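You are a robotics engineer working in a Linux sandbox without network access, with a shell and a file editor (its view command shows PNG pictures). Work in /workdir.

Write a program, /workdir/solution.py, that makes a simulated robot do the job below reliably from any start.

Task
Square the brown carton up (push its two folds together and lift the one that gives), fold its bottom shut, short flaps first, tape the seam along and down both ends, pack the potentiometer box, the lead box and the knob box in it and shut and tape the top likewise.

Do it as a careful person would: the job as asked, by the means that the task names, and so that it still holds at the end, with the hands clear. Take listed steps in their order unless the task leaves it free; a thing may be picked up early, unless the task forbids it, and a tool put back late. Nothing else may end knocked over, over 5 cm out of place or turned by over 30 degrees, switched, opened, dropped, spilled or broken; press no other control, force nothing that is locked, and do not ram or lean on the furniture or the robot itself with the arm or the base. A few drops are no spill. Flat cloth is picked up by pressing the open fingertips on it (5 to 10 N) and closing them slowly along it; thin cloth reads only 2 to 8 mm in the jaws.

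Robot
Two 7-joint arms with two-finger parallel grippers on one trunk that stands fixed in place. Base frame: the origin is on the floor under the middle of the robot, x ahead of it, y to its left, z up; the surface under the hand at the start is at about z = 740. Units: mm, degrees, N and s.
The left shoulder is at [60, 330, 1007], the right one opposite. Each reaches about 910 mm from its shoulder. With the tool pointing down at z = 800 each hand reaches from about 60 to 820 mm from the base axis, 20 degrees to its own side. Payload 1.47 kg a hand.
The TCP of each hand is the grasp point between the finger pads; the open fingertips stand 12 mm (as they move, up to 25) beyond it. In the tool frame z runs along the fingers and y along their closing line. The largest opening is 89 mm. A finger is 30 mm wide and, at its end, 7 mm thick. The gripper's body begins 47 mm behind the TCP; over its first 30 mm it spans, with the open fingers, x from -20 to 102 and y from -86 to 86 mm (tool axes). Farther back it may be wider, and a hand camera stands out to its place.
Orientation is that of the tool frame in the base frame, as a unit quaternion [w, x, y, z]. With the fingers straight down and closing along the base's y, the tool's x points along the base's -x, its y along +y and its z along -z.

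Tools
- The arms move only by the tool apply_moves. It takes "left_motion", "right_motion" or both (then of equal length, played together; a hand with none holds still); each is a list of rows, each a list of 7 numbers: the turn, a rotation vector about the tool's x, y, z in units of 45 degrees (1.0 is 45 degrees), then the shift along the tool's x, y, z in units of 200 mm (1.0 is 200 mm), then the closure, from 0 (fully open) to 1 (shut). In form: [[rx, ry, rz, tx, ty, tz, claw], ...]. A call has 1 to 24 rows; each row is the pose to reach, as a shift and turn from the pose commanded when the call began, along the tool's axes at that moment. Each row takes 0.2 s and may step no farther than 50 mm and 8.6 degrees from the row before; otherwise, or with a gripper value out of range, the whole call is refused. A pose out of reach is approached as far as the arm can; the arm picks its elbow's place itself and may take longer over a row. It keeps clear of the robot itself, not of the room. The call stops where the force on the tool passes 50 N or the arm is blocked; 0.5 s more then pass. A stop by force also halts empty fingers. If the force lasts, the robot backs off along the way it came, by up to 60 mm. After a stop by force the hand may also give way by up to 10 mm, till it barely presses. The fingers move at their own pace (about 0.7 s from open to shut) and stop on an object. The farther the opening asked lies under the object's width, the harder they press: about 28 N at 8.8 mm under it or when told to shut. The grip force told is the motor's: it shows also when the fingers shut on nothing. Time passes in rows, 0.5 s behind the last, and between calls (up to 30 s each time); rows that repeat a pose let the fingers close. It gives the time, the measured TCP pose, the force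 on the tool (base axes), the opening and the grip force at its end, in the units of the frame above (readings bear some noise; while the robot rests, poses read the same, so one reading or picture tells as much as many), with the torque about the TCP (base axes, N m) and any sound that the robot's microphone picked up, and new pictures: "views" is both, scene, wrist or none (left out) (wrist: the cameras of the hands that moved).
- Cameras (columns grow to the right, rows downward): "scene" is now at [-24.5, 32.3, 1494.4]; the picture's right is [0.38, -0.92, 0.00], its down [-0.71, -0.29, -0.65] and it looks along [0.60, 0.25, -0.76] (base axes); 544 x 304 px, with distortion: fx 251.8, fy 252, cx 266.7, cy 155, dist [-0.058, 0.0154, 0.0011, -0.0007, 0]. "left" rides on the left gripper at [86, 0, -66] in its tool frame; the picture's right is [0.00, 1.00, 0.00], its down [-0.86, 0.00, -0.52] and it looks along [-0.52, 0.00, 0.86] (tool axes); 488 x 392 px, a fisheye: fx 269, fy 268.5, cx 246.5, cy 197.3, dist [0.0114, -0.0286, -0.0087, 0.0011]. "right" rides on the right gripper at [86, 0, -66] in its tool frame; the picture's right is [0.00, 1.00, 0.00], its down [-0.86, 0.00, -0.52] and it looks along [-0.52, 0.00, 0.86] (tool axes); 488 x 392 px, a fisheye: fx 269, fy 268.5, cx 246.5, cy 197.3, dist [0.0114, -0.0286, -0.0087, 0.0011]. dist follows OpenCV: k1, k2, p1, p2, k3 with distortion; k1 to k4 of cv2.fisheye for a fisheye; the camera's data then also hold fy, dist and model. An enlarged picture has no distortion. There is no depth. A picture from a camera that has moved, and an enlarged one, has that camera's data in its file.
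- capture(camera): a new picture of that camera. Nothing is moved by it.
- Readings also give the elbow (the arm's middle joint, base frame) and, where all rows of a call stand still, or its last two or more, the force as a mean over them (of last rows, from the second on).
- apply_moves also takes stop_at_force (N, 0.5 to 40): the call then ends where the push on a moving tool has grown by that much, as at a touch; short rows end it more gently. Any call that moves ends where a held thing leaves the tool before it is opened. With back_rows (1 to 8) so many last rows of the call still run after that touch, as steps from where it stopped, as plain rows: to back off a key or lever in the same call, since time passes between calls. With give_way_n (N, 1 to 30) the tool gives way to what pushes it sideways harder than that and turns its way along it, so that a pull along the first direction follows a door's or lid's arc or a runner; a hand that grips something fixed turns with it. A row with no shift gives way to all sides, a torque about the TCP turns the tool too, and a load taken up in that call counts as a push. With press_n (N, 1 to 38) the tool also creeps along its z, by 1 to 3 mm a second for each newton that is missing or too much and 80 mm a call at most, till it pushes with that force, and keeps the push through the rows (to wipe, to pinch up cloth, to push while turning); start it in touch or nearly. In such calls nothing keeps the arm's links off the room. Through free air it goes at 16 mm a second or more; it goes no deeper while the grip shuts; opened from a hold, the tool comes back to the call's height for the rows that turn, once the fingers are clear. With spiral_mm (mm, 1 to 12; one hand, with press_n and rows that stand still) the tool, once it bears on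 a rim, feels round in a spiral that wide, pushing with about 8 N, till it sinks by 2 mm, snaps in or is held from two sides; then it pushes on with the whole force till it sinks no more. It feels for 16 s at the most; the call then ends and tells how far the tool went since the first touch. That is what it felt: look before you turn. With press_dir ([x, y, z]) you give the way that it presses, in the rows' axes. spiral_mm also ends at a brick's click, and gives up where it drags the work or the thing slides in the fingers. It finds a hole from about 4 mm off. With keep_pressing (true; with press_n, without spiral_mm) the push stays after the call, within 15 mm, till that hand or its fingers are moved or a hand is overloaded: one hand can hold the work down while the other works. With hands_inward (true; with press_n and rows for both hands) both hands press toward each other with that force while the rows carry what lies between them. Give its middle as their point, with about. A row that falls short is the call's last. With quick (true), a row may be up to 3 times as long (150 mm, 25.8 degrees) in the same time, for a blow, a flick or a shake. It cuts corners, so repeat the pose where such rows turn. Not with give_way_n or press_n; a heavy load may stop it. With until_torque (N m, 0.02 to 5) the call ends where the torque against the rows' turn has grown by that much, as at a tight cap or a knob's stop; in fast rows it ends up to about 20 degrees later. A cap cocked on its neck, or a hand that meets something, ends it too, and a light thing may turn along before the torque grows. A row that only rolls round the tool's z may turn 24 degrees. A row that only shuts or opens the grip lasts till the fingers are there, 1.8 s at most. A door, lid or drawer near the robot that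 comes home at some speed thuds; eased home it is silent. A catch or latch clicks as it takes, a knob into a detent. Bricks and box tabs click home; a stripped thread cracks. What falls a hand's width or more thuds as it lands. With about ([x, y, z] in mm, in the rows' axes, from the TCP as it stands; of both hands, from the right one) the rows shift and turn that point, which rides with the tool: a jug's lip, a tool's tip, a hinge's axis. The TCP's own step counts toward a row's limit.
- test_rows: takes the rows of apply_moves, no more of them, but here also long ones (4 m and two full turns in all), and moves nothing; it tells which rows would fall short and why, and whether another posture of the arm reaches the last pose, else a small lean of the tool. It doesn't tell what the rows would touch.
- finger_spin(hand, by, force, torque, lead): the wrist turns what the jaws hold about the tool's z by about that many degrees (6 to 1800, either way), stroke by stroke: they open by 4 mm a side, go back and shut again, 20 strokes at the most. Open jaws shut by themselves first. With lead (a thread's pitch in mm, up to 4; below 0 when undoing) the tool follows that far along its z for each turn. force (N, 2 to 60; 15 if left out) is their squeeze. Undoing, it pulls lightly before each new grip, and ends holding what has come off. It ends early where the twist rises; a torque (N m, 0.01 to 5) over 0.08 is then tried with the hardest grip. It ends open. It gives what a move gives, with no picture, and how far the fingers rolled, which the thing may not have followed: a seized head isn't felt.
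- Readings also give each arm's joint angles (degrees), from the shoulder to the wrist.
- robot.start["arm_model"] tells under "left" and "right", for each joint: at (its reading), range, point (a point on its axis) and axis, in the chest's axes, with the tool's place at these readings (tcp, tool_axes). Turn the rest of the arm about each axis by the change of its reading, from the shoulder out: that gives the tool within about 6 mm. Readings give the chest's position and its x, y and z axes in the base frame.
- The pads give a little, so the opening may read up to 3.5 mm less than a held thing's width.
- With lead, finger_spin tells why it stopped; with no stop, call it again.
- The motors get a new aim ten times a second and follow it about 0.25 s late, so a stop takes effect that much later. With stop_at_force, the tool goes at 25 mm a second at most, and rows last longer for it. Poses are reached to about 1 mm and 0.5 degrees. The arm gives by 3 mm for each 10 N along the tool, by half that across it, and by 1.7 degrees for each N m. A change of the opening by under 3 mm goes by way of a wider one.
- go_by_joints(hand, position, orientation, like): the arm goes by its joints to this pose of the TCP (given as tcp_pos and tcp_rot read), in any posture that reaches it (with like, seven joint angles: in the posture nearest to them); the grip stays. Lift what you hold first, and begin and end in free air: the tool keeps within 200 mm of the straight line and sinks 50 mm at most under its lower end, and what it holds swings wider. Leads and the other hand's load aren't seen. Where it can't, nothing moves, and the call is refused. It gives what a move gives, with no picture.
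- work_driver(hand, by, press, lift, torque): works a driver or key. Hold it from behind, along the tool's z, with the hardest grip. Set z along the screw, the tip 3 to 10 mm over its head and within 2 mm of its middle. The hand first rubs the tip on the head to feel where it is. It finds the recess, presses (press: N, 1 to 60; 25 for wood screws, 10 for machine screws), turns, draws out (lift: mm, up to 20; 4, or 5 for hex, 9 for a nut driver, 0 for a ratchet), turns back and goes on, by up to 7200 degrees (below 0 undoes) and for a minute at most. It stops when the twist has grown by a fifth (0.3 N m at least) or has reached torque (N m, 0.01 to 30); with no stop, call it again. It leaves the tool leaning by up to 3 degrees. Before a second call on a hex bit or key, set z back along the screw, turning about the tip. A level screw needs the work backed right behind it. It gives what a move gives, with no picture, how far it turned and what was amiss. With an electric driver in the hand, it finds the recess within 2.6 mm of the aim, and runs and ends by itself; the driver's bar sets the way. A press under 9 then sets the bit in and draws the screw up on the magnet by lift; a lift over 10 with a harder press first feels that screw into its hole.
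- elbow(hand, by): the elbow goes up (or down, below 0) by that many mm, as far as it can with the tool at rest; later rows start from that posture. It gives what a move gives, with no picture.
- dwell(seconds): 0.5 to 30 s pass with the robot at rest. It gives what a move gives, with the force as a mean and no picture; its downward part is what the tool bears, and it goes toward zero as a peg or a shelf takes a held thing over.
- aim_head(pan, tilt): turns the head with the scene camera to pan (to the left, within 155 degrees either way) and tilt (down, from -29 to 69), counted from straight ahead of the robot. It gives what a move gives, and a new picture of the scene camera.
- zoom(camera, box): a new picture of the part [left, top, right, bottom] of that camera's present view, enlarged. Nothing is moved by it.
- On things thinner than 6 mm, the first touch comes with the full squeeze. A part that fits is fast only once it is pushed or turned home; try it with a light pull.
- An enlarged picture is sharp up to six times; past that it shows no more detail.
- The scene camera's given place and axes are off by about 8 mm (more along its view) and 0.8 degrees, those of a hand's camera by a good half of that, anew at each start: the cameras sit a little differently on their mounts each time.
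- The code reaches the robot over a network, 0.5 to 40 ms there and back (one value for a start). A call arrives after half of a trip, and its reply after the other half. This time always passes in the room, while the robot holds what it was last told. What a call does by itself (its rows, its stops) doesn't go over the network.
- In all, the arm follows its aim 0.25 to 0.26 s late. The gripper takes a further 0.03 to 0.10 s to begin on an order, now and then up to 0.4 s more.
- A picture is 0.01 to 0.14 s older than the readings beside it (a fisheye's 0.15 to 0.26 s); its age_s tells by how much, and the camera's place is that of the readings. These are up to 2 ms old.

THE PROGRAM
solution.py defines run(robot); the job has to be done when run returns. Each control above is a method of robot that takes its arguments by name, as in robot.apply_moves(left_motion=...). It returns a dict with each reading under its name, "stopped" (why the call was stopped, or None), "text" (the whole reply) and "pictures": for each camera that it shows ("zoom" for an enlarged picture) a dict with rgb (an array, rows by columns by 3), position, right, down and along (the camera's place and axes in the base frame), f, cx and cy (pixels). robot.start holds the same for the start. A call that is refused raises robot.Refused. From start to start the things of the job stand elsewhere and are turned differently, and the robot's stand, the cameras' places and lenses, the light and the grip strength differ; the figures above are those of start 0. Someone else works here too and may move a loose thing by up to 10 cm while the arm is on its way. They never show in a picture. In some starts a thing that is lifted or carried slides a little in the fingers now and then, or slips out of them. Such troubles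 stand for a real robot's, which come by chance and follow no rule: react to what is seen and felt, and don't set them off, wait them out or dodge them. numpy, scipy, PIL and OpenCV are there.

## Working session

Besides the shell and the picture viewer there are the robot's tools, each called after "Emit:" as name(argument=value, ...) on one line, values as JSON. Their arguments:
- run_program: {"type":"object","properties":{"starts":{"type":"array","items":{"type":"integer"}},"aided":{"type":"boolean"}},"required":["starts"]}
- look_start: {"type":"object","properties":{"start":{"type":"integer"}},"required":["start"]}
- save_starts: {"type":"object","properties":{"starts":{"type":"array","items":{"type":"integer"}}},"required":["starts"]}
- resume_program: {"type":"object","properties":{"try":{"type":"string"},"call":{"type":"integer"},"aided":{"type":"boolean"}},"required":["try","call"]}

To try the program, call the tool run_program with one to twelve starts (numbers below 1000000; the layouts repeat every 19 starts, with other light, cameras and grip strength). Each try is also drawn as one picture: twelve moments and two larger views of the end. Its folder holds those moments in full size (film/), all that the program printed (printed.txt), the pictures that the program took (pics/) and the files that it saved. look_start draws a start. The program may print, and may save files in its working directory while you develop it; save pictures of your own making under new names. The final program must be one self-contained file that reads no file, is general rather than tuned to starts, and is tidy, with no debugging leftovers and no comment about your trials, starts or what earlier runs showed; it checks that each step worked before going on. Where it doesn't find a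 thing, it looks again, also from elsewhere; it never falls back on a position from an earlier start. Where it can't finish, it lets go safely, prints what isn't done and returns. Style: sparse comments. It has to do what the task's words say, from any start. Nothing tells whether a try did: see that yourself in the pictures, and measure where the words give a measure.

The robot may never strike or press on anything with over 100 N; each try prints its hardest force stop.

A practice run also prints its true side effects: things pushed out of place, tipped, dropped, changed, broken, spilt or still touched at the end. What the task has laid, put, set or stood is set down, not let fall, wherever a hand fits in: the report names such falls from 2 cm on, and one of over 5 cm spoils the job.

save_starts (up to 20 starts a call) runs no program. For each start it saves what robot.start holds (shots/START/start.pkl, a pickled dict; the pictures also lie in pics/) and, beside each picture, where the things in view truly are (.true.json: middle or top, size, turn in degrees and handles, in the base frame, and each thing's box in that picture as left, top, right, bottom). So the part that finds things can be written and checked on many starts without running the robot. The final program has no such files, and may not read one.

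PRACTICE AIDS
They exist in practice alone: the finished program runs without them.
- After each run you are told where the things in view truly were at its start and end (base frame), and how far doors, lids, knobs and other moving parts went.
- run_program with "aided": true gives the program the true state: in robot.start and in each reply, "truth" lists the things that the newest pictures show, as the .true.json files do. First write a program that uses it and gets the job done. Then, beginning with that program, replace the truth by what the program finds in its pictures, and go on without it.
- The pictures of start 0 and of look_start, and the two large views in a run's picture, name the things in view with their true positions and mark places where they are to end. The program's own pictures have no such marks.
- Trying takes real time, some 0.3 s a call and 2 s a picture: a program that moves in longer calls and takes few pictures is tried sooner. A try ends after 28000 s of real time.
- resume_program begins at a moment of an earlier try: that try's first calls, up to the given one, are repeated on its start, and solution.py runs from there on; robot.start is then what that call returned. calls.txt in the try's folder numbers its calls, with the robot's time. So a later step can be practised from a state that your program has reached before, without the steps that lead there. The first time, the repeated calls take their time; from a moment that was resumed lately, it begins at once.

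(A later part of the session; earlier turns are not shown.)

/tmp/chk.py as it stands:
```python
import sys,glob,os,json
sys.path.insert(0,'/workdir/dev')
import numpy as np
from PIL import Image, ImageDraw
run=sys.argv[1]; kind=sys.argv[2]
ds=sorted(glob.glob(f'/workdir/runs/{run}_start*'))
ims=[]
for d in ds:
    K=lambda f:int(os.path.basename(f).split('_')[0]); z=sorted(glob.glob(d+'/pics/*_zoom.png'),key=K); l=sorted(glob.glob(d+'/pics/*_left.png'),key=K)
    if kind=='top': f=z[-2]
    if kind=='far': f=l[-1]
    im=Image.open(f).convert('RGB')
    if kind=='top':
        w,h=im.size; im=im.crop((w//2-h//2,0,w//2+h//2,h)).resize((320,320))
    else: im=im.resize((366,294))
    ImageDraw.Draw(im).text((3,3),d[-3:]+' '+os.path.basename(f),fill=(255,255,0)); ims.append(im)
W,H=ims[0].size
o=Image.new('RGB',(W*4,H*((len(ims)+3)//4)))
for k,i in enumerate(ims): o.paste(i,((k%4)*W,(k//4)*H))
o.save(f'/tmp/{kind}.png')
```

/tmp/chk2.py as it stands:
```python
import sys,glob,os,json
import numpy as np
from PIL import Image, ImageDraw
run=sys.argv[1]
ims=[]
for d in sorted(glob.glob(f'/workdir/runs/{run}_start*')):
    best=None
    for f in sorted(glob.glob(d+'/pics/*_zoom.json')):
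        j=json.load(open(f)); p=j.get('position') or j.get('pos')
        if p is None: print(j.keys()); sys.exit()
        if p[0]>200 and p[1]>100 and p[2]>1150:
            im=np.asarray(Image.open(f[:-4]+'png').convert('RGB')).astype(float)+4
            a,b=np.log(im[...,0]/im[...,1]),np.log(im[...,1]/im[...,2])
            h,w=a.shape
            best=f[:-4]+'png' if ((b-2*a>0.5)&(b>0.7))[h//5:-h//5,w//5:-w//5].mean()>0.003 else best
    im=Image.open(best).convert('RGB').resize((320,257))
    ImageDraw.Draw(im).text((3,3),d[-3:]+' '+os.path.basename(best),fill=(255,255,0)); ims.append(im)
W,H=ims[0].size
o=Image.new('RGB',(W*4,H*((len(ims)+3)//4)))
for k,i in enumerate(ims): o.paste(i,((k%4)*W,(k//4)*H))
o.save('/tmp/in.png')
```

Emit:
run_program(starts=[470,471,472,473,474,475,476,477,478,479,480,481])

```text
start 470: the program ran to its end; ended at 857 s after 510 calls; force stops 0; side effects: none; picture: runs/096_start470/film.png
truly, at the start (base frame, mm): brown carton middle [382.0, 128.0, 742.0], turned -98.0 degrees; potentiometer box middle [325.0, 390.0, 760.0], turned 173.0 degrees; brown carton inside top [338.0, 134.0, 818.0], turned -98.0 degrees; lead box middle [537.0, 288.0, 760.0], turned -113.0 degrees; knob box middle [616.0, 444.0, 760.0], turned 120.0 degrees; brown carton back top flap middle [449.0, -33.0, 751.0], turned to 0.0 degrees (shut 90.0, open 0.0); brown carton back wall middle [361.0, -21.0, 751.0], turned to 178.0 degrees (shut 90.0, open 0.0); brown carton front top flap middle [470.0, 115.0, 742.0], turned to 0.0 degrees (shut 90.0, open 0.0); brown carton left top flap middle [471.0, 150.0, 748.0], turned to 0.0 degrees (shut 90.0, open 0.0); brown carton left wall middle [387.0, 163.0, 748.0], turned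 to 2.0 degrees (shut 90.0, open 0.0); brown carton back bottom flap middle [273.0, -8.0, 751.0], turned to 0.0 degrees (shut 90.0, open 0.0); brown carton front bottom flap middle [294.0, 140.0, 742.0], turned to 0.0 degrees (shut 90.0, open 0.0); brown carton left bottom flap middle [303.0, 175.0, 748.0], turned to 0.0 degrees (shut 90.0, open 0.0); carton leaflet middle [779.0, 100.0, 873.0], turned -99.0 degrees
truly, at the end (base frame, mm): brown carton middle [499.0, -55.0, 792.0], turned 179.0 degrees; brown carton back top flap middle [493.0, 60.0, 843.0], turned to 89.9 degrees (shut 90.0, open 0.0)
truly, parts that move: brown carton back top flap turns from 90 (shut) to 0 (open) degrees: 0 at the start, -70.3 to 90 on the way, 89.9 at the end; brown carton back wall turns from 90 (shut) to 0 (open) degrees: 178 at the start, 45 to 178 on the way, 92.6 at the end; brown carton front top flap turns from 90 (shut) to 0 (open) degrees: 0 at the start, -71.5 to 90 on the way, 90 at the end; brown carton left top flap turns from 90 (shut) to 0 (open) degrees: 0 at the start, -1.1 to 104.2 on the way, 89.7 at the end; brown carton left wall turns from 90 (shut) to 0 (open) degrees: 2 at the start, 2 to 135 on the way, 87.4 at the end; brown carton back bottom flap turns from 90 (shut) to 0 (open) degrees: 0 at the start, 0 to 90.6 on the way, 90 at the end; brown carton front bottom flap turns from 90 (shut) to 0 (open) degrees: 0 at the start, 0 to 90.4 on the way, 90 at the end; brown carton left bottom flap turns from 90 (shut) to 0 (open) degrees: 0 at the start, 0 to 161.5 on the way, 89.7 at the end
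The carton is packed and taped.

start 471: the program ran to its end; ended at 868 s after 477 calls; force stops 0; side effects: none; picture: runs/096_start471/film.png
truly, at the start (base frame, mm): brown carton middle [442.0, -21.0, 742.0], turned -106.0 degrees; potentiometer box middle [440.0, 246.0, 760.0], turned 152.0 degrees; brown carton inside top [399.0, -9.0, 818.0], turned -106.0 degrees; lead box middle [659.0, 374.0, 760.0], turned 166.0 degrees; knob box middle [675.0, 253.0, 760.0], turned 17.0 degrees; brown carton left wall middle [452.0, 12.0, 748.0], turned to 2.0 degrees (shut 90.0, open 0.0); brown carton left top flap middle [533.0, -11.0, 748.0], turned to 0.0 degrees (shut 90.0, open 0.0); brown carton front top flap middle [527.0, -46.0, 742.0], turned to 0.0 degrees (shut 90.0, open 0.0); brown carton back wall middle [400.0, -165.0, 751.0], turned to 178.0 degrees (shut 90.0, open 0.0); brown carton back top flap middle [485.0, -190.0, 751.0], turned to 0.0 degrees (shut 90.0, open 0.0); brown carton left bottom flap middle [370.0, 36.0, 748.0], turned to 0.0 degrees (shut 90.0, open 0.0); brown carton front bottom flap middle [356.0, 4.0, 742.0], turned to 0.0 degrees (shut 90.0, open 0.0); brown carton back bottom flap middle [315.0, -140.0, 751.0], turned to 0.0 degrees (shut 90.0, open 0.0); carton leaflet middle [825.0, -30.0, 873.0], turned -78.0 degrees; red tape gun middle [527.0, -421.0, 769.0], turned 20.0 degrees
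truly, at the end (base frame, mm): brown carton middle [516.0, -33.0, 792.0], turned 179.0 degrees; brown carton back top flap middle [511.0, 82.0, 843.0], turned to 89.9 degrees (shut 90.0, open 0.0); brown carton right top flap middle [440.0, 47.0, 839.0], turned to 89.7 degrees (shut 90.0, open 0.0)
truly, parts that move: brown carton left wall turns from 90 (shut) to 0 (open) degrees: 2 at the start, 2 to 135 on the way, 87.4 at the end; brown carton left top flap turns from 90 (shut) to 0 (open) degrees: 0 at the start, -0.1 to 104.8 on the way, 89.7 at the end; brown carton front top flap turns from 90 (shut) to 0 (open) degrees: 0 at the start, -71.2 to 90 on the way, 90 at the end; brown carton back wall turns from 90 (shut) to 0 (open) degrees: 178 at the start, 45 to 178 on the way, 92.6 at the end; brown carton back top flap turns from 90 (shut) to 0 (open) degrees: 0 at the start, -71.5 to 89.9 on the way, 89.9 at the end; brown carton left bottom flap turns from 90 (shut) to 0 (open) degrees: 0 at the start, 0 to 162 on the way, 89.7 at the end; brown carton front bottom flap turns from 90 (shut) to 0 (open) degrees: 0 at the start, 0 to 90.4 on the way, 90 at the end; brown carton back bottom flap turns from 90 (shut) to 0 (open) degrees: 0 at the start, 0 to 90.6 on the way, 90 at the end
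Trouble: a move was stopped: stopped in row 16 (right hand): the held thing left the tool; the commanded pose is now the measured one
The carton is packed and taped.

start 472: the program ran to its end; ended at 935 s after 511 calls; force stops 0; side effects: none; picture: runs/096_start472/film.png
truly, at the start (base frame, mm): brown carton middle [554.0, -17.0, 742.0], turned -75.0 degrees; potentiometer box middle [438.0, 361.0, 760.0], turned 174.0 degrees; brown carton inside top [511.0, -29.0, 818.0], turned -75.0 degrees; lead box middle [489.0, 243.0, 760.0], turned -81.0 degrees; knob box middle [660.0, 322.0, 760.0], turned -27.0 degrees; brown carton left bottom flap middle [463.0, -5.0, 748.0], turned to 0.0 degrees (shut 90.0, open 0.0); brown carton front bottom flap middle [469.0, -40.0, 742.0], turned to 0.0 degrees (shut 90.0, open 0.0); brown carton left wall middle [545.0, 17.0, 748.0], turned to 2.0 degrees (shut 90.0, open 0.0); brown carton back bottom flap middle [507.0, -185.0, 751.0], turned to 0.0 degrees (shut 90.0, open 0.0); brown carton back wall middle [593.0, -162.0, 751.0], turned to 178.0 degrees (shut 90.0, open 0.0); brown carton left top flap middle [628.0, 38.0, 748.0], turned to 0.0 degrees (shut 90.0, open 0.0); brown carton front top flap middle [640.0, 5.0, 742.0], turned to 0.0 degrees (shut 90.0, open 0.0); brown carton back top flap middle [679.0, -140.0, 751.0], turned to 0.0 degrees (shut 90.0, open 0.0)
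truly, at the end (base frame, mm): brown carton middle [524.0, -48.0, 792.0], turned -178.0 degrees; brown carton back top flap middle [514.0, 67.0, 843.0], turned to 90.0 degrees (shut 90.0, open 0.0)
truly, parts that move: brown carton left bottom flap turns from 90 (shut) to 0 (open) degrees: 0 at the start, 0 to 159.8 on the way, 89.7 at the end; brown carton front bottom flap turns from 90 (shut) to 0 (open) degrees: 0 at the start, 0 to 90.4 on the way, 90 at the end; brown carton left wall turns from 90 (shut) to 0 (open) degrees: 2 at the start, 2 to 135 on the way, 87.4 at the end; brown carton back bottom flap turns from 90 (shut) to 0 (open) degrees: 0 at the start, 0 to 90.1 on the way, 90 at the end; brown carton back wall turns from 90 (shut) to 0 (open) degrees: 178 at the start, 45 to 178 on the way, 92.6 at the end; brown carton left top flap turns from 90 (shut) to 0 (open) degrees: 0 at the start, -0.2 to 105.7 on the way, 89.7 at the end; brown carton front top flap turns from 90 (shut) to 0 (open) degrees: 0 at the start, -69.6 to 90.1 on the way, 90 at the end; brown carton back top flap turns from 90 (shut) to 0 (open) degrees: 0 at the start, -70.4 to 90.1 on the way, 90 at the end
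Trouble: a move was stopped: stopped in row 6 (right hand): the force on the tool changed by as much as was asked; the commanded pose now lies on the row's line, as far along as the tool got
Trouble: a move was stopped: stopped in row 6 (right hand): the force on the tool changed by as much as was asked; the commanded pose now lies on the row's line, as far along as the tool got
The carton is packed and taped.

start 473: the program ran to its end; ended at 829 s after 452 calls; force stops 0; side effects: none; picture: runs/096_start473/film.png
truly, at the start (base frame, mm): brown carton middle [468.0, 87.0, 742.0], turned -90.0 degrees; potentiometer box middle [353.0, 400.0, 760.0], turned 176.0 degrees; brown carton inside top [423.0, 87.0, 818.0], turned -90.0 degrees; lead box middle [492.0, 354.0, 760.0], turned 102.0 degrees; knob box middle [649.0, 271.0, 760.0], turned 50.0 degrees; brown carton left wall middle [468.0, 123.0, 748.0], turned to 2.0 degrees (shut 90.0, open 0.0); brown carton front bottom flap middle [379.0, 87.0, 742.0], turned to 0.0 degrees (shut 90.0, open 0.0); brown carton left bottom flap middle [383.0, 123.0, 748.0], turned to 0.0 degrees (shut 90.0, open 0.0); brown carton back wall middle [468.0, -62.0, 751.0], turned to 178.0 degrees (shut 90.0, open 0.0); brown carton front top flap middle [557.0, 87.0, 742.0], turned to 0.0 degrees (shut 90.0, open 0.0); brown carton left top flap middle [553.0, 123.0, 748.0], turned to 0.0 degrees (shut 90.0, open 0.0); brown carton back bottom flap middle [379.0, -62.0, 751.0], turned to 0.0 degrees (shut 90.0, open 0.0); brown carton back top flap middle [557.0, -62.0, 751.0], turned to 0.0 degrees (shut 90.0, open 0.0); carton leaflet middle [847.0, 13.0, 873.0], turned -90.0 degrees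; red tape gun middle [497.0, -324.0, 769.0], turned 10.0 degrees
truly, at the end (base frame, mm): brown carton middle [517.0, -31.0, 792.0], turned -178.0 degrees; brown carton back top flap middle [507.0, 84.0, 843.0], turned to 89.9 degrees (shut 90.0, open 0.0); brown carton right top flap middle [437.0, 45.0, 839.0], turned to 89.7 degrees (shut 90.0, open 0.0)
truly, parts that move: brown carton left wall turns from 90 (shut) to 0 (open) degrees: 2 at the start, 2 to 135 on the way, 87.5 at the end; brown carton front bottom flap turns from 90 (shut) to 0 (open) degrees: 0 at the start, 0 to 90.4 on the way, 90 at the end; brown carton left bottom flap turns from 90 (shut) to 0 (open) degrees: 0 at the start, 0 to 159.9 on the way, 89.7 at the end; brown carton back wall turns from 90 (shut) to 0 (open) degrees: 178 at the start, 45 to 178 on the way, 92.5 at the end; brown carton front top flap turns from 90 (shut) to 0 (open) degrees: 0 at the start, -70.3 to 90.1 on the way, 90 at the end; brown carton left top flap turns from 90 (shut) to 0 (open) degrees: 0 at the start, 0 to 108.7 on the way, 89.7 at the end; brown carton back bottom flap turns from 90 (shut) to 0 (open) degrees: 0 at the start, 0 to 90.6 on the way, 90 at the end; brown carton back top flap turns from 90 (shut) to 0 (open) degrees: 0 at the start, -73 to 90.1 on the way, 89.9 at the end
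The carton is packed and taped.

start 474: the program ran to its end; ended at 1743 s after 1041 calls; force stops 0; side effects: none; picture: runs/096_start474/film.png
truly, at the start (base frame, mm): brown carton middle [576.0, 62.0, 742.0], turned -87.0 degrees; potentiometer box middle [616.0, 397.0, 760.0], turned 94.0 degrees; brown carton inside top [531.0, 60.0, 818.0], turned -87.0 degrees; lead box middle [715.0, 262.0, 760.0], turned 34.0 degrees; knob box middle [782.0, 390.0, 760.0], turned -137.0 degrees; brown carton back bottom flap middle [494.0, -92.0, 751.0], turned to 0.0 degrees (shut 90.0, open 0.0); brown carton front bottom flap middle [487.0, 57.0, 742.0], turned to 0.0 degrees (shut 90.0, open 0.0); brown carton back wall middle [583.0, -88.0, 751.0], turned to 178.0 degrees (shut 90.0, open 0.0); brown carton left bottom flap middle [489.0, 93.0, 748.0], turned to 0.0 degrees (shut 90.0, open 0.0); brown carton left wall middle [574.0, 97.0, 748.0], turned to 2.0 degrees (shut 90.0, open 0.0); brown carton back top flap middle [672.0, -83.0, 751.0], turned to 0.0 degrees (shut 90.0, open 0.0); brown carton front top flap middle [664.0, 66.0, 742.0], turned to 0.0 degrees (shut 90.0, open 0.0); brown carton left top flap middle [659.0, 101.0, 748.0], turned to 0.0 degrees (shut 90.0, open 0.0)
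truly, at the end (base frame, mm): brown carton middle [528.0, -36.0, 792.0], turned 180.0 degrees; brown carton back top flap middle [521.0, 79.0, 843.0], turned to 89.9 degrees (shut 90.0, open 0.0); brown carton right top flap middle [451.0, 42.0, 839.0], turned to 89.7 degrees (shut 90.0, open 0.0)
truly, parts that move: brown carton back bottom flap turns from 90 (shut) to 0 (open) degrees: 0 at the start, 0 to 90.6 on the way, 90 at the end; brown carton front bottom flap turns from 90 (shut) to 0 (open) degrees: 0 at the start, 0 to 90.4 on the way, 90 at the end; brown carton back wall turns from 90 (shut) to 0 (open) degrees: 178 at the start, 45 to 178 on the way, 92.6 at the end; brown carton left bottom flap turns from 90 (shut) to 0 (open) degrees: 0 at the start, 0 to 162.2 on the way, 89.7 at the end; brown carton left wall turns from 90 (shut) to 0 (open) degrees: 2 at the start, 2 to 135 on the way, 87.4 at the end; brown carton back top flap turns from 90 (shut) to 0 (open) degrees: 0 at the start, -71.4 to 90 on the way, 89.9 at the end; brown carton front top flap turns from 90 (shut) to 0 (open) degrees: 0 at the start, -71.1 to 90.1 on the way, 90 at the end; brown carton left top flap turns from 90 (shut) to 0 (open) degrees: 0 at the start, -0.3 to 106.2 on the way, 89.7 at the end
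Trouble: the potentiometer box can't be gripped
Trouble: the potentiometer box can't be gripped
Trouble: the potentiometer box can't be gripped
Trouble: the potentiometer box can't be gripped
Trouble: a move was stopped: stopped in row 14 (left hand): the held thing left the tool; the commanded pose is now the measured one
Trouble: a move was stopped: stopped in row 12 (right hand): the held thing left the tool; the commanded pose is now the measured one
The carton is packed and taped.

start 475: the program ran to its end; ended at 860 s after 475 calls; force stops 0; side effects: none; picture: runs/096_start475/film.png
truly, at the start (base frame, mm): brown carton middle [515.0, 99.0, 742.0], turned -76.0 degrees; potentiometer box middle [518.0, 340.0, 760.0], turned -14.0 degrees; brown carton inside top [472.0, 89.0, 818.0], turned -76.0 degrees; lead box middle [495.0, 498.0, 760.0], turned 79.0 degrees; knob box middle [719.0, 398.0, 760.0], turned -140.0 degrees; brown carton back bottom flap middle [464.0, -67.0, 751.0], turned to 0.0 degrees (shut 90.0, open 0.0); brown carton front bottom flap middle [429.0, 78.0, 742.0], turned to 0.0 degrees (shut 90.0, open 0.0); brown carton left bottom flap middle [425.0, 113.0, 748.0], turned to 0.0 degrees (shut 90.0, open 0.0); brown carton back wall middle [551.0, -47.0, 751.0], turned to 178.0 degrees (shut 90.0, open 0.0); brown carton left wall middle [507.0, 133.0, 748.0], turned to 2.0 degrees (shut 90.0, open 0.0); brown carton back top flap middle [637.0, -26.0, 751.0], turned to 0.0 degrees (shut 90.0, open 0.0); brown carton front top flap middle [602.0, 120.0, 742.0], turned to 0.0 degrees (shut 90.0, open 0.0); brown carton left top flap middle [590.0, 153.0, 748.0], turned to 0.0 degrees (shut 90.0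, open 0.0); red tape gun middle [521.0, -255.0, 769.0], turned 25.0 degrees; carton leaflet middle [835.0, -7.0, 873.0], turned -97.0 degrees
truly, at the end (base frame, mm): brown carton middle [517.0, -34.0, 792.0], turned -179.0 degrees; brown carton back top flap middle [508.0, 81.0, 843.0], turned to 89.9 degrees (shut 90.0, open 0.0); brown carton right top flap middle [439.0, 43.0, 839.0], turned to 89.7 degrees (shut 90.0, open 0.0)
truly, parts that move: brown carton back bottom flap turns from 90 (shut) to 0 (open) degrees: 0 at the start, 0 to 90.6 on the way, 90 at the end; brown carton front bottom flap turns from 90 (shut) to 0 (open) degrees: 0 at the start, 0 to 90.4 on the way, 90 at the end; brown carton left bottom flap turns from 90 (shut) to 0 (open) degrees: 0 at the start, 0 to 159.3 on the way, 89.7 at the end; brown carton back wall turns from 90 (shut) to 0 (open) degrees: 178 at the start, 45 to 178 on the way, 92.6 at the end; brown carton left wall turns from 90 (shut) to 0 (open) degrees: 2 at the start, 2 to 135 on the way, 87.4 at the end; brown carton back top flap turns from 90 (shut) to 0 (open) degrees: 0 at the start, -72.6 to 89.9 on the way, 89.9 at the end; brown carton front top flap turns from 90 (shut) to 0 (open) degrees: 0 at the start, -71.6 to 90 on the way, 90 at the end; brown carton left top flap turns from 90 (shut) to 0 (open) degrees: 0 at the start, -0.1 to 103.8 on the way, 89.7 at the end
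The carton is packed and taped.

start 476: the program ran to its end; ended at 863 s after 496 calls; force stops 0; side effects: none; picture: runs/096_start476/film.png
truly, at the start (base frame, mm): brown carton middle [533.0, 57.0, 742.0], turned -101.0 degrees; potentiometer box middle [474.0, 269.0, 760.0], turned -62.0 degrees; brown carton inside top [489.0, 66.0, 818.0], turned -101.0 degrees; lead box middle [701.0, 204.0, 760.0], turned -17.0 degrees; knob box middle [679.0, 357.0, 760.0], turned -95.0 degrees; brown carton back wall middle [505.0, -90.0, 751.0], turned to 178.0 degrees (shut 90.0, open 0.0); brown carton back bottom flap middle [418.0, -73.0, 751.0], turned to 0.0 degrees (shut 90.0, open 0.0); brown carton left wall middle [539.0, 92.0, 748.0], turned to 2.0 degrees (shut 90.0, open 0.0); brown carton back top flap middle [593.0, -106.0, 751.0], turned to 0.0 degrees (shut 90.0, open 0.0); brown carton front bottom flap middle [446.0, 74.0, 742.0], turned to 0.0 degrees (shut 90.0, open 0.0); brown carton front top flap middle [620.0, 41.0, 742.0], turned to 0.0 degrees (shut 90.0, open 0.0); brown carton left bottom flap middle [456.0, 108.0, 748.0], turned to 0.0 degrees (shut 90.0, open 0.0); brown carton left top flap middle [623.0, 76.0, 748.0], turned to 0.0 degrees (shut 90.0, open 0.0); carton leaflet middle [897.0, -38.0, 873.0], turned -90.0 degrees; red tape gun middle [547.0, -374.0, 769.0], turned 10.0 degrees
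truly, at the end (base frame, mm): brown carton middle [523.0, -33.0, 792.0], turned -179.0 degrees; brown carton back top flap middle [514.0, 82.0, 843.0], turned to 90.0 degrees (shut 90.0, open 0.0); brown carton right top flap middle [445.0, 44.0, 839.0], turned to 89.8 degrees (shut 90.0, open 0.0)
truly, parts that move: brown carton back wall turns from 90 (shut) to 0 (open) degrees: 178 at the start, 45 to 178 on the way, 92.6 at the end; brown carton back bottom flap turns from 90 (shut) to 0 (open) degrees: 0 at the start, 0 to 90.6 on the way, 90 at the end; brown carton left wall turns from 90 (shut) to 0 (open) degrees: 2 at the start, 2 to 135 on the way, 87.4 at the end; brown carton back top flap turns from 90 (shut) to 0 (open) degrees: 0 at the start, -69.9 to 90.1 on the way, 90 at the end; brown carton front bottom flap turns from 90 (shut) to 0 (open) degrees: 0 at the start, 0 to 90.4 on the way, 90 at the end; brown carton front top flap turns from 90 (shut) to 0 (open) degrees: 0 at the start, -70.4 to 90.1 on the way, 90.1 at the end; brown carton left bottom flap turns from 90 (shut) to 0 (open) degrees: 0 at the start, 0 to 161.8 on the way, 89.7 at the end; brown carton left top flap turns from 90 (shut) to 0 (open) degrees: 0 at the start, -0.1 to 104.6 on the way, 89.8 at the end
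Trouble: a move was stopped: stopped in row 17 (right hand): the held thing left the tool; the commanded pose is now the measured one
The carton is packed and taped.

start 477: the program ran to its end; ended at 892 s after 499 calls; force stops 0; side effects: none; picture: runs/096_start477/film.png
truly, at the start (base frame, mm): brown carton middle [488.0, 153.0, 742.0], turned -86.0 degrees; potentiometer box middle [382.0, 337.0, 760.0], turned 104.0 degrees; brown carton inside top [444.0, 150.0, 818.0], turned -86.0 degrees; lead box middle [595.0, 304.0, 760.0], turned -1.0 degrees; knob box middle [603.0, 405.0, 760.0], turned 16.0 degrees; brown carton back wall middle [498.0, 4.0, 751.0], turned to 178.0 degrees (shut 90.0, open 0.0); brown carton back bottom flap middle [409.0, -2.0, 751.0], turned to 0.0 degrees (shut 90.0, open 0.0); brown carton back top flap middle [587.0, 9.0, 751.0], turned to 0.0 degrees (shut 90.0, open 0.0); brown carton front bottom flap middle [400.0, 147.0, 742.0], turned to 0.0 degrees (shut 90.0, open 0.0); brown carton left wall middle [486.0, 188.0, 748.0], turned to 2.0 degrees (shut 90.0, open 0.0); brown carton left bottom flap middle [401.0, 183.0, 748.0], turned to 0.0 degrees (shut 90.0, open 0.0); brown carton front top flap middle [577.0, 159.0, 742.0], turned to 0.0 degrees (shut 90.0, open 0.0); brown carton left top flap middle [571.0, 194.0, 748.0], turned to 0.0 degrees (shut 90.0, open 0.0); red tape gun middle [497.0, -274.0, 769.0], turned 10.0 degrees; carton leaflet middle [847.0, 62.0, 873.0], turned -90.0 degrees
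truly, at the end (base frame, mm): brown carton middle [519.0, -36.0, 792.0], turned -180.0 degrees; brown carton back top flap middle [512.0, 79.0, 843.0], turned to 90.2 degrees (shut 90.0, open 0.0); brown carton right top flap middle [441.0, 42.0, 839.0], turned to 89.9 degrees (shut 90.0, open 0.0)
truly, parts that move: brown carton back wall turns from 90 (shut) to 0 (open) degrees: 178 at the start, 45 to 178 on the way, 92.6 at the end; brown carton back bottom flap turns from 90 (shut) to 0 (open) degrees: 0 at the start, 0 to 90.5 on the way, 90 at the end; brown carton back top flap turns from 90 (shut) to 0 (open) degrees: 0 at the start, -70.1 to 90.2 on the way, 90.2 at the end; brown carton front bottom flap turns from 90 (shut) to 0 (open) degrees: 0 at the start, 0 to 90.4 on the way, 90 at the end; brown carton left wall turns from 90 (shut) to 0 (open) degrees: 2 at the start, 2 to 135 on the way, 87.4 at the end; brown carton left bottom flap turns from 90 (shut) to 0 (open) degrees: 0 at the start, 0 to 158.1 on the way, 89.7 at the end; brown carton front top flap turns from 90 (shut) to 0 (open) degrees: 0 at the start, -69.7 to 90.3 on the way, 90.2 at the end; brown carton left top flap turns from 90 (shut) to 0 (open) degrees: 0 at the start, -0.5 to 104.1 on the way, 89.8 at the end
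Trouble: a move was stopped: stopped in row 9 (right hand): the held thing left the tool; the commanded pose is now the measured one
The carton is packed and taped.

start 478: the program ran to its end; ended at 956 s after 541 calls; force stops 0; side effects: none; picture: runs/096_start478/film.png
truly, at the start (base frame, mm): brown carton middle [418.0, 37.0, 742.0], turned -90.0 degrees; potentiometer box middle [280.0, 212.0, 760.0], turned 80.0 degrees; brown carton inside top [373.0, 37.0, 818.0], turned -90.0 degrees; lead box middle [473.0, 255.0, 760.0], turned 47.0 degrees; knob box middle [639.0, 287.0, 760.0], turned -114.0 degrees; brown carton back top flap middle [507.0, -113.0, 751.0], turned to 0.0 degrees (shut 90.0, open 0.0); brown carton back wall middle [418.0, -112.0, 751.0], turned to 178.0 degrees (shut 90.0, open 0.0); brown carton front top flap middle [507.0, 37.0, 742.0], turned to 0.0 degrees (shut 90.0, open 0.0); brown carton left top flap middle [503.0, 73.0, 748.0], turned to 0.0 degrees (shut 90.0, open 0.0); brown carton left wall middle [418.0, 73.0, 748.0], turned to 2.0 degrees (shut 90.0, open 0.0); brown carton back bottom flap middle [329.0, -112.0, 751.0], turned to 0.0 degrees (shut 90.0, open 0.0); carton leaflet middle [797.0, -38.0, 873.0], turned -90.0 degrees; brown carton front bottom flap middle [329.0, 37.0, 742.0], turned to 0.0 degrees (shut 90.0, open 0.0); brown carton left bottom flap middle [333.0, 73.0, 748.0], turned to 0.0 degrees (shut 90.0, open 0.0); red tape gun middle [447.0, -374.0, 769.0], turned 10.0 degrees
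truly, at the end (base frame, mm): brown carton middle [520.0, -40.0, 792.0], turned -179.0 degrees; brown carton back top flap middle [513.0, 75.0, 843.0], turned to 89.9 degrees (shut 90.0, open 0.0); brown carton right top flap middle [443.0, 37.0, 839.0], turned to 89.7 degrees (shut 90.0, open 0.0)
truly, parts that move: brown carton back top flap turns from 90 (shut) to 0 (open) degrees: 0 at the start, -70.6 to 89.9 on the way, 89.9 at the end; brown carton back wall turns from 90 (shut) to 0 (open) degrees: 178 at the start, 45 to 178 on the way, 92.1 at the end; brown carton front top flap turns from 90 (shut) to 0 (open) degrees: 0 at the start, -72.2 to 90 on the way, 90 at the end; brown carton left top flap turns from 90 (shut) to 0 (open) degrees: 0 at the start, 0 to 103.1 on the way, 89.7 at the end; brown carton left wall turns from 90 (shut) to 0 (open) degrees: 2 at the start, 2 to 135 on the way, 87.9 at the end; brown carton back bottom flap turns from 90 (shut) to 0 (open) degrees: 0 at the start, 0 to 90.6 on the way, 90 at the end; brown carton front bottom flap turns from 90 (shut) to 0 (open) degrees: 0 at the start, 0 to 90.5 on the way, 90 at the end; brown carton left bottom flap turns from 90 (shut) to 0 (open) degrees: 0 at the start, 0 to 162.6 on the way, 89.7 at the end
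Trouble: a move was stopped: stopped in row 11 (right hand): the held thing left the tool; the commanded pose is now the measured one
Trouble: a move was stopped: stopped in row 9 (right hand): the held thing left the tool; the commanded pose is now the measured one
The carton is packed and taped.

start 479: the program ran to its end; ended at 962 s after 541 calls; force stops 0; side effects: none; picture: runs/096_start479/film.png
truly, at the start (base frame, mm): brown carton middle [427.0, 153.0, 742.0], turned -94.0 degrees; potentiometer box middle [356.0, 445.0, 760.0], turned -150.0 degrees; brown carton inside top [382.0, 156.0, 818.0], turned -94.0 degrees; lead box middle [499.0, 401.0, 760.0], turned 47.0 degrees; knob box middle [619.0, 473.0, 760.0], turned -107.0 degrees; brown carton back wall middle [415.0, 3.0, 751.0], turned to 178.0 degrees (shut 90.0, open 0.0); brown carton back top flap middle [504.0, -3.0, 751.0], turned to 0.0 degrees (shut 90.0, open 0.0); brown carton front top flap middle [515.0, 146.0, 742.0], turned to 0.0 degrees (shut 90.0, open 0.0); brown carton left wall middle [430.0, 188.0, 748.0], turned to 2.0 degrees (shut 90.0, open 0.0); brown carton left top flap middle [514.0, 181.0, 748.0], turned to 0.0 degrees (shut 90.0, open 0.0); brown carton back bottom flap middle [327.0, 10.0, 751.0], turned to 0.0 degrees (shut 90.0, open 0.0); brown carton front bottom flap middle [338.0, 160.0, 742.0], turned to 0.0 degrees (shut 90.0, open 0.0); brown carton left bottom flap middle [345.0, 194.0, 748.0], turned to 0.0 degrees (shut 90.0, open 0.0); red tape gun middle [509.0, -178.0, 769.0], turned -2.0 degrees; carton leaflet middle [817.0, -50.0, 873.0], turned -98.0 degrees
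truly, at the end (base frame, mm): brown carton middle [520.0, -33.0, 792.0], turned -178.0 degrees; brown carton back top flap middle [510.0, 82.0, 843.0], turned to 89.9 degrees (shut 90.0, open 0.0); brown carton right top flap middle [441.0, 43.0, 839.0], turned to 89.7 degrees (shut 90.0, open 0.0)
truly, parts that move: brown carton back wall turns from 90 (shut) to 0 (open) degrees: 178 at the start, 45 to 178 on the way, 92.6 at the end; brown carton back top flap turns from 90 (shut) to 0 (open) degrees: 0 at the start, -71.2 to 90 on the way, 89.9 at the end; brown carton front top flap turns from 90 (shut) to 0 (open) degrees: 0 at the start, -71.6 to 90.1 on the way, 90 at the end; brown carton left wall turns from 90 (shut) to 0 (open) degrees: 2 at the start, 2 to 135 on the way, 87.4 at the end; brown carton left top flap turns from 90 (shut) to 0 (open) degrees: 0 at the start, -0.4 to 106.7 on the way, 89.7 at the end; brown carton back bottom flap turns from 90 (shut) to 0 (open) degrees: 0 at the start, 0 to 90.6 on the way, 90 at the end; brown carton front bottom flap turns from 90 (shut) to 0 (open) degrees: 0 at the start, 0 to 90.4 on the way, 90 at the end; brown carton left bottom flap turns from 90 (shut) to 0 (open) degrees: 0 at the start, 0 to 160.4 on the way, 89.7 at the end
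Trouble: a move was stopped: stopped in row 1 (right hand): the held thing left the tool; the commanded pose is now the measured one
Trouble: a move was stopped: stopped in row 21 (left hand): the held thing left the tool; the commanded pose is now the measured one
Trouble: a move was stopped: stopped in row 7 (right hand): the held thing left the tool; the commanded pose is now the measured one
The carton is packed and taped.

start 480: the program ran to its end; ended at 841 s after 480 calls; force stops 0; side effects: none; picture: runs/096_start480/film.png
truly, at the start (base frame, mm): potentiometer box middle [399.0, 385.0, 760.0], turned -99.0 degrees; brown carton inside top [513.0, 53.0, 818.0], turned -108.0 degrees; lead box middle [393.0, 209.0, 760.0], turned 16.0 degrees; knob box middle [561.0, 241.0, 760.0], turned -44.0 degrees; brown carton back bottom flap middle [424.0, -75.0, 751.0], turned to 0.0 degrees (shut 90.0, open 0.0); brown carton back wall middle [508.0, -103.0, 751.0], turned to 178.0 degrees (shut 90.0, open 0.0); brown carton front bottom flap middle [471.0, 67.0, 742.0], turned to 0.0 degrees (shut 90.0, open 0.0); brown carton left bottom flap middle [486.0, 99.0, 748.0], turned to 0.0 degrees (shut 90.0, open 0.0); brown carton left wall middle [567.0, 72.0, 748.0], turned to 2.0 degrees (shut 90.0, open 0.0); brown carton back top flap middle [593.0, -131.0, 751.0], turned to 0.0 degrees (shut 90.0, open 0.0); brown carton front top flap middle [640.0, 11.0, 742.0], turned to 0.0 degrees (shut 90.0, open 0.0); brown carton left top flap middle [647.0, 45.0, 748.0], turned to 0.0 degrees (shut 90.0, open 0.0)
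truly, at the end (base frame, mm): brown carton middle [514.0, -42.0, 793.0], turned 179.0 degrees; brown carton back top flap middle [510.0, 74.0, 843.0], turned to 90.0 degrees (shut 90.0, open 0.0); brown carton right top flap middle [439.0, 38.0, 840.0], turned to 89.7 degrees (shut 90.0, open 0.0)
truly, parts that move: brown carton back bottom flap turns from 90 (shut) to 0 (open) degrees: 0 at the start, 0 to 89.3 on the way, 89.3 at the end; brown carton back wall turns from 90 (shut) to 0 (open) degrees: 178 at the start, 45 to 178 on the way, 92.6 at the end; brown carton front bottom flap turns from 90 (shut) to 0 (open) degrees: 0 at the start, 0 to 89.8 on the way, 89.8 at the end; brown carton left bottom flap turns from 90 (shut) to 0 (open) degrees: 0 at the start, 0 to 166.7 on the way, 89.7 at the end; brown carton left wall turns from 90 (shut) to 0 (open) degrees: 2 at the start, 2 to 135 on the way, 87.4 at the end; brown carton back top flap turns from 90 (shut) to 0 (open) degrees: 0 at the start, -73.3 to 90.1 on the way, 90 at the end; brown carton front top flap turns from 90 (shut) to 0 (open) degrees: 0 at the start, -72.6 to 90.1 on the way, 90 at the end; brown carton left top flap turns from 90 (shut) to 0 (open) degrees: 0 at the start, -1.2 to 106.5 on the way, 89.7 at the end
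The carton is packed and taped.

start 481: the program ran to its end; ended at 873 s after 485 calls; force stops 0; side effects: none; picture: runs/096_start481/film.png
truly, at the start (base frame, mm): brown carton middle [475.0, 9.0, 742.0], turned -77.0 degrees; potentiometer box middle [450.0, 393.0, 760.0], turned 82.0 degrees; brown carton inside top [432.0, -1.0, 818.0], turned -77.0 degrees; lead box middle [447.0, 210.0, 760.0], turned 81.0 degrees; knob box middle [641.0, 286.0, 760.0], turned 20.0 degrees; brown carton left wall middle [467.0, 44.0, 748.0], turned to 2.0 degrees (shut 90.0, open 0.0); brown carton left bottom flap middle [384.0, 24.0, 748.0], turned to 0.0 degrees (shut 90.0, open 0.0); brown carton front bottom flap middle [389.0, -11.0, 742.0], turned to 0.0 degrees (shut 90.0, open 0.0); brown carton back wall middle [510.0, -136.0, 751.0], turned to 178.0 degrees (shut 90.0, open 0.0); brown carton left top flap middle [550.0, 63.0, 748.0], turned to 0.0 degrees (shut 90.0, open 0.0); brown carton front top flap middle [562.0, 30.0, 742.0], turned to 0.0 degrees (shut 90.0, open 0.0); brown carton back bottom flap middle [424.0, -157.0, 751.0], turned to 0.0 degrees (shut 90.0, open 0.0); brown carton back top flap middle [596.0, -116.0, 751.0], turned to 0.0 degrees (shut 90.0, open 0.0)
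truly, at the end (base frame, mm): brown carton middle [518.0, -43.0, 792.0], turned -180.0 degrees; brown carton back top flap middle [511.0, 72.0, 844.0], turned to 88.6 degrees (shut 90.0, open 0.0); brown carton right top flap middle [441.0, 35.0, 839.0], turned to 89.7 degrees (shut 90.0, open 0.0)
truly, parts that move: brown carton left wall turns from 90 (shut) to 0 (open) degrees: 2 at the start, 2 to 135 on the way, 87.4 at the end; brown carton left bottom flap turns from 90 (shut) to 0 (open) degrees: 0 at the start, 0 to 160.8 on the way, 89.7 at the end; brown carton front bottom flap turns from 90 (shut) to 0 (open) degrees: 0 at the start, 0 to 90.4 on the way, 90 at the end; brown carton back wall turns from 90 (shut) to 0 (open) degrees: 178 at the start, 45 to 178 on the way, 92.6 at the end; brown carton left top flap turns from 90 (shut) to 0 (open) degrees: 0 at the start, -0.7 to 105.4 on the way, 89.7 at the end; brown carton front top flap turns from 90 (shut) to 0 (open) degrees: 0 at the start, -70.1 to 88.8 on the way, 88.8 at the end; brown carton back bottom flap turns from 90 (shut) to 0 (open) degrees: 0 at the start, 0 to 90.5 on the way, 90 at the end; brown carton back top flap turns from 90 (shut) to 0 (open) degrees: 0 at the start, -72.3 to 88.6 on the way, 88.6 at the end
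The carton is packed and taped.
```

```bash
cd /workdir; cmp solution.py solution_095.py && echo same
python3 /tmp/chk.py 096 top; python3 /tmp/chk.py 096 far; python3 /tmp/chk2.py 096; python3 /tmp/chk3.py 096 | tee /tmp/far096.txt
python3 - <<'E'
import re,ast
d={int(l[:3]):ast.literal_eval(l[4:])[0] for l in open('/tmp/far096.txt')}
s=open('/tmp/leg.py').read()
a=s.index("pics={"); b=s.index("top=")
open('/tmp/leg3.py','w').write(s[:a]+"pics={'096':%r}\n"%d+s[b:])
E
python3 /tmp/leg3.py; ls -la /tmp/top.png /tmp/far.png /tmp/in.png /tmp/bot096.png; cat runs/09[56]_start*/printed.txt | sed 's/in row [0-9]* //' | cut -c1-100 | sort | uniq -c; grep -l "held thing" runs/09[56]_start*/printed.txt | wc -l; grep -n "can't be gripped" -B48 solution.py | grep -v "^--" | tail -62
```

```text
same
470 [239, 523]
471 [222, 483]
472 [261, 528]
473 [203, 466]
474 [255, 1053]
475 [226, 493]
476 [219, 512]
477 [251, 515]
478 [221, 556]
479 [220, 557]
480 [227, 498]
481 [217, 502]
top 919.0
470 239 edge x 603.7 far leg mm 56
471 222 edge x 635.6 far leg mm 54
472 261 edge x 634.2 far leg mm 57
473 203 edge x 624.2 far leg mm 56
474 255 edge x 636.7 far leg mm 54
475 226 edge x 631.3 far leg mm 54
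476 219 edge x 633.5 far leg mm 54
477 251 edge x 621.9 far leg mm 58
478 221 edge x 635.4 far leg mm 56
479 220 edge x 629.5 far leg mm 52
480 227 edge x 635.7 far leg mm 58
481 217 edge x 620.2 far leg mm 61
-rw-r--r-- 1 agent agent 1352609 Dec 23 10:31 /tmp/bot096.png
-rw-r--r-- 1 agent agent 1508908 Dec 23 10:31 /tmp/far.png
-rw-r--r-- 1 agent agent 1103153 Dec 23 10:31 /tmp/in.png
-rw-r--r-- 1 agent agent 1288343 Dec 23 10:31 /tmp/top.png
     24 The carton is packed and taped.
      1 Trouble: a move was stopped: stopped (left hand): the force on the tool changed by as much as was as
      2 Trouble: a move was stopped: stopped (left hand): the held thing left the tool; the commanded pose i
      2 Trouble: a move was stopped: stopped (right hand): the force on the tool changed by as much as was a
     11 Trouble: a move was stopped: stopped (right hand): the held thing left the tool; the commanded pose 
      4 Trouble: the potentiometer box can't be gripped
      1 Trouble: the tape gun has swung in the fingers
8
1517-
1518-    def see_odd_box(self, name):
1519-        """The rough pose and the height of a box that stands on end or leans on something."""
1520-        pics = [self.eyes.look(camera) for camera in ("scene", "left")]
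1521-        fits = [(score, pose, height) for model, height in ((lambda: box_model(52), 62), (upright_box_model, 114))
1522-                for pose, score in likely_places(pics, BOXES[name], model, np.array([500.0, 300, 0]), range(-90, 90, 10))
1523-                if score > 0.35 and pose[1] > self.gun[1] + 170 and self.gap_to(frame_at(pose)[0][None]) > -50]
1524-        if not fits:
1525-            raise Failed(f"the {name} can't be seen")
1526-        return max(fits, key=lambda found: found[0])[1:]
1527-
1528-    def pull_box(self, name, box, height, others):
1529:        """Slides a box that can't be gripped as it is towards free room beside the carton."""
1531-        outline = patch(-57, 57, -26, 26) @ turn(Z, box[2]).T + top
1532-
1533-        def cost(by):
1534-            x, y, _ = (top + by - origin) @ axes
1535-            swept = np.vstack([outline + share * by for share in (0.25, 0.5, 0.75, 1)])
1536-            walls = np.abs((swept - origin) @ axes)[:, :2] - [114, 80]
1537-            return (np.hypot(max(abs(x - 30) - 110, 0), max(255 - abs(y), origin[1] + y + 140 - self.wall, 0)) + 0.15 * np.linalg.norm(by)
1538-                    + 2 * max(45 - gap_to_boxes(outline + by, others), 0) - 2 * min(gap_to_boxes(swept, others), 0)
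1539-                    - 8 * min(walls.max(1).min(), self.wall - swept[:, 1].max(), swept[:, 0].min() - self.edge + 30, 0))
1540-        by = min((far * turn(Z, a) @ X for far in (55, 110, 170) for a in range(0, 360, 15)), key=cost)
1541-        # pressed ahead of its middle a box trails straight, but across its width it would rock
1542-        across = (unit(by) @ turn(Z, box[2]) @ Y) ** 2 if height < 60 else 0
1543-        self.pull(name, top + (8 - 16 * across) * unit(by), by)
1544-        self.stand_back()
1545-        self.see_standing()
1546-
1547-    def grip_box(self, name):
1548-        """Grips a box, and gives its height and the way round that it goes into the carton."""
1549-        A, hue, names = self.arms, BOXES[name], list(BOXES)
1550-        for _ in range(6):
1551-            others = [seen[0] for seen in map(self.see_box, names[names.index(name) + 1:]) if seen]
1552-            seen = self.see_box(name)
1553-            box, height = seen or self.see_odd_box(name)
1554-            best = seen and self.box_way(box, height, others)
1555-            if not best:
1556-                self.pull_box(name, box, height, others)
1557-                continue
1558-            _, way, yaw = best
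1559-            above, grip = way[:2]
1560-            A.prepare("left", from_above(way))
1561-            A.move(left=[(*above, closure(80))])
1562-            A.hover(left=[moved(grip, 60 * Z)], stop_at_force=15)
1563-            A.move(left=[moved(grip, 36 * Z)], mm=12)
1564-            if self.unmoved(hue, lambda: box_model(height), box, ("left", "scene")):
1565-                # from some sides a flat box looks like one on its narrow side, but the jaws tell them apart
1566-                for tried in (height, 92 - height):
1567-                    at = moved(grip, (tried - height) * Z)
1568-                    A.move(left=[at], mm=5, stop_at_force=8)
1569-                    A.move(left=[(*at, 1.0)] * 2)
1570-                    felt = 91 - A.width("left")
1571-                    if abs(felt - tried) < 4:
1572-                        self.box = at
1573-                        return tried, yaw
1574-                    A.move(left=[(*at, closure(80))] * 2)
1575-                    if abs(felt + tried - 92) > 4:
1576-                        break
1577-            A.move(left=[above])
1578-            self.stand_back()
1579:        raise Failed(f"the {name} can't be gripped")
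```

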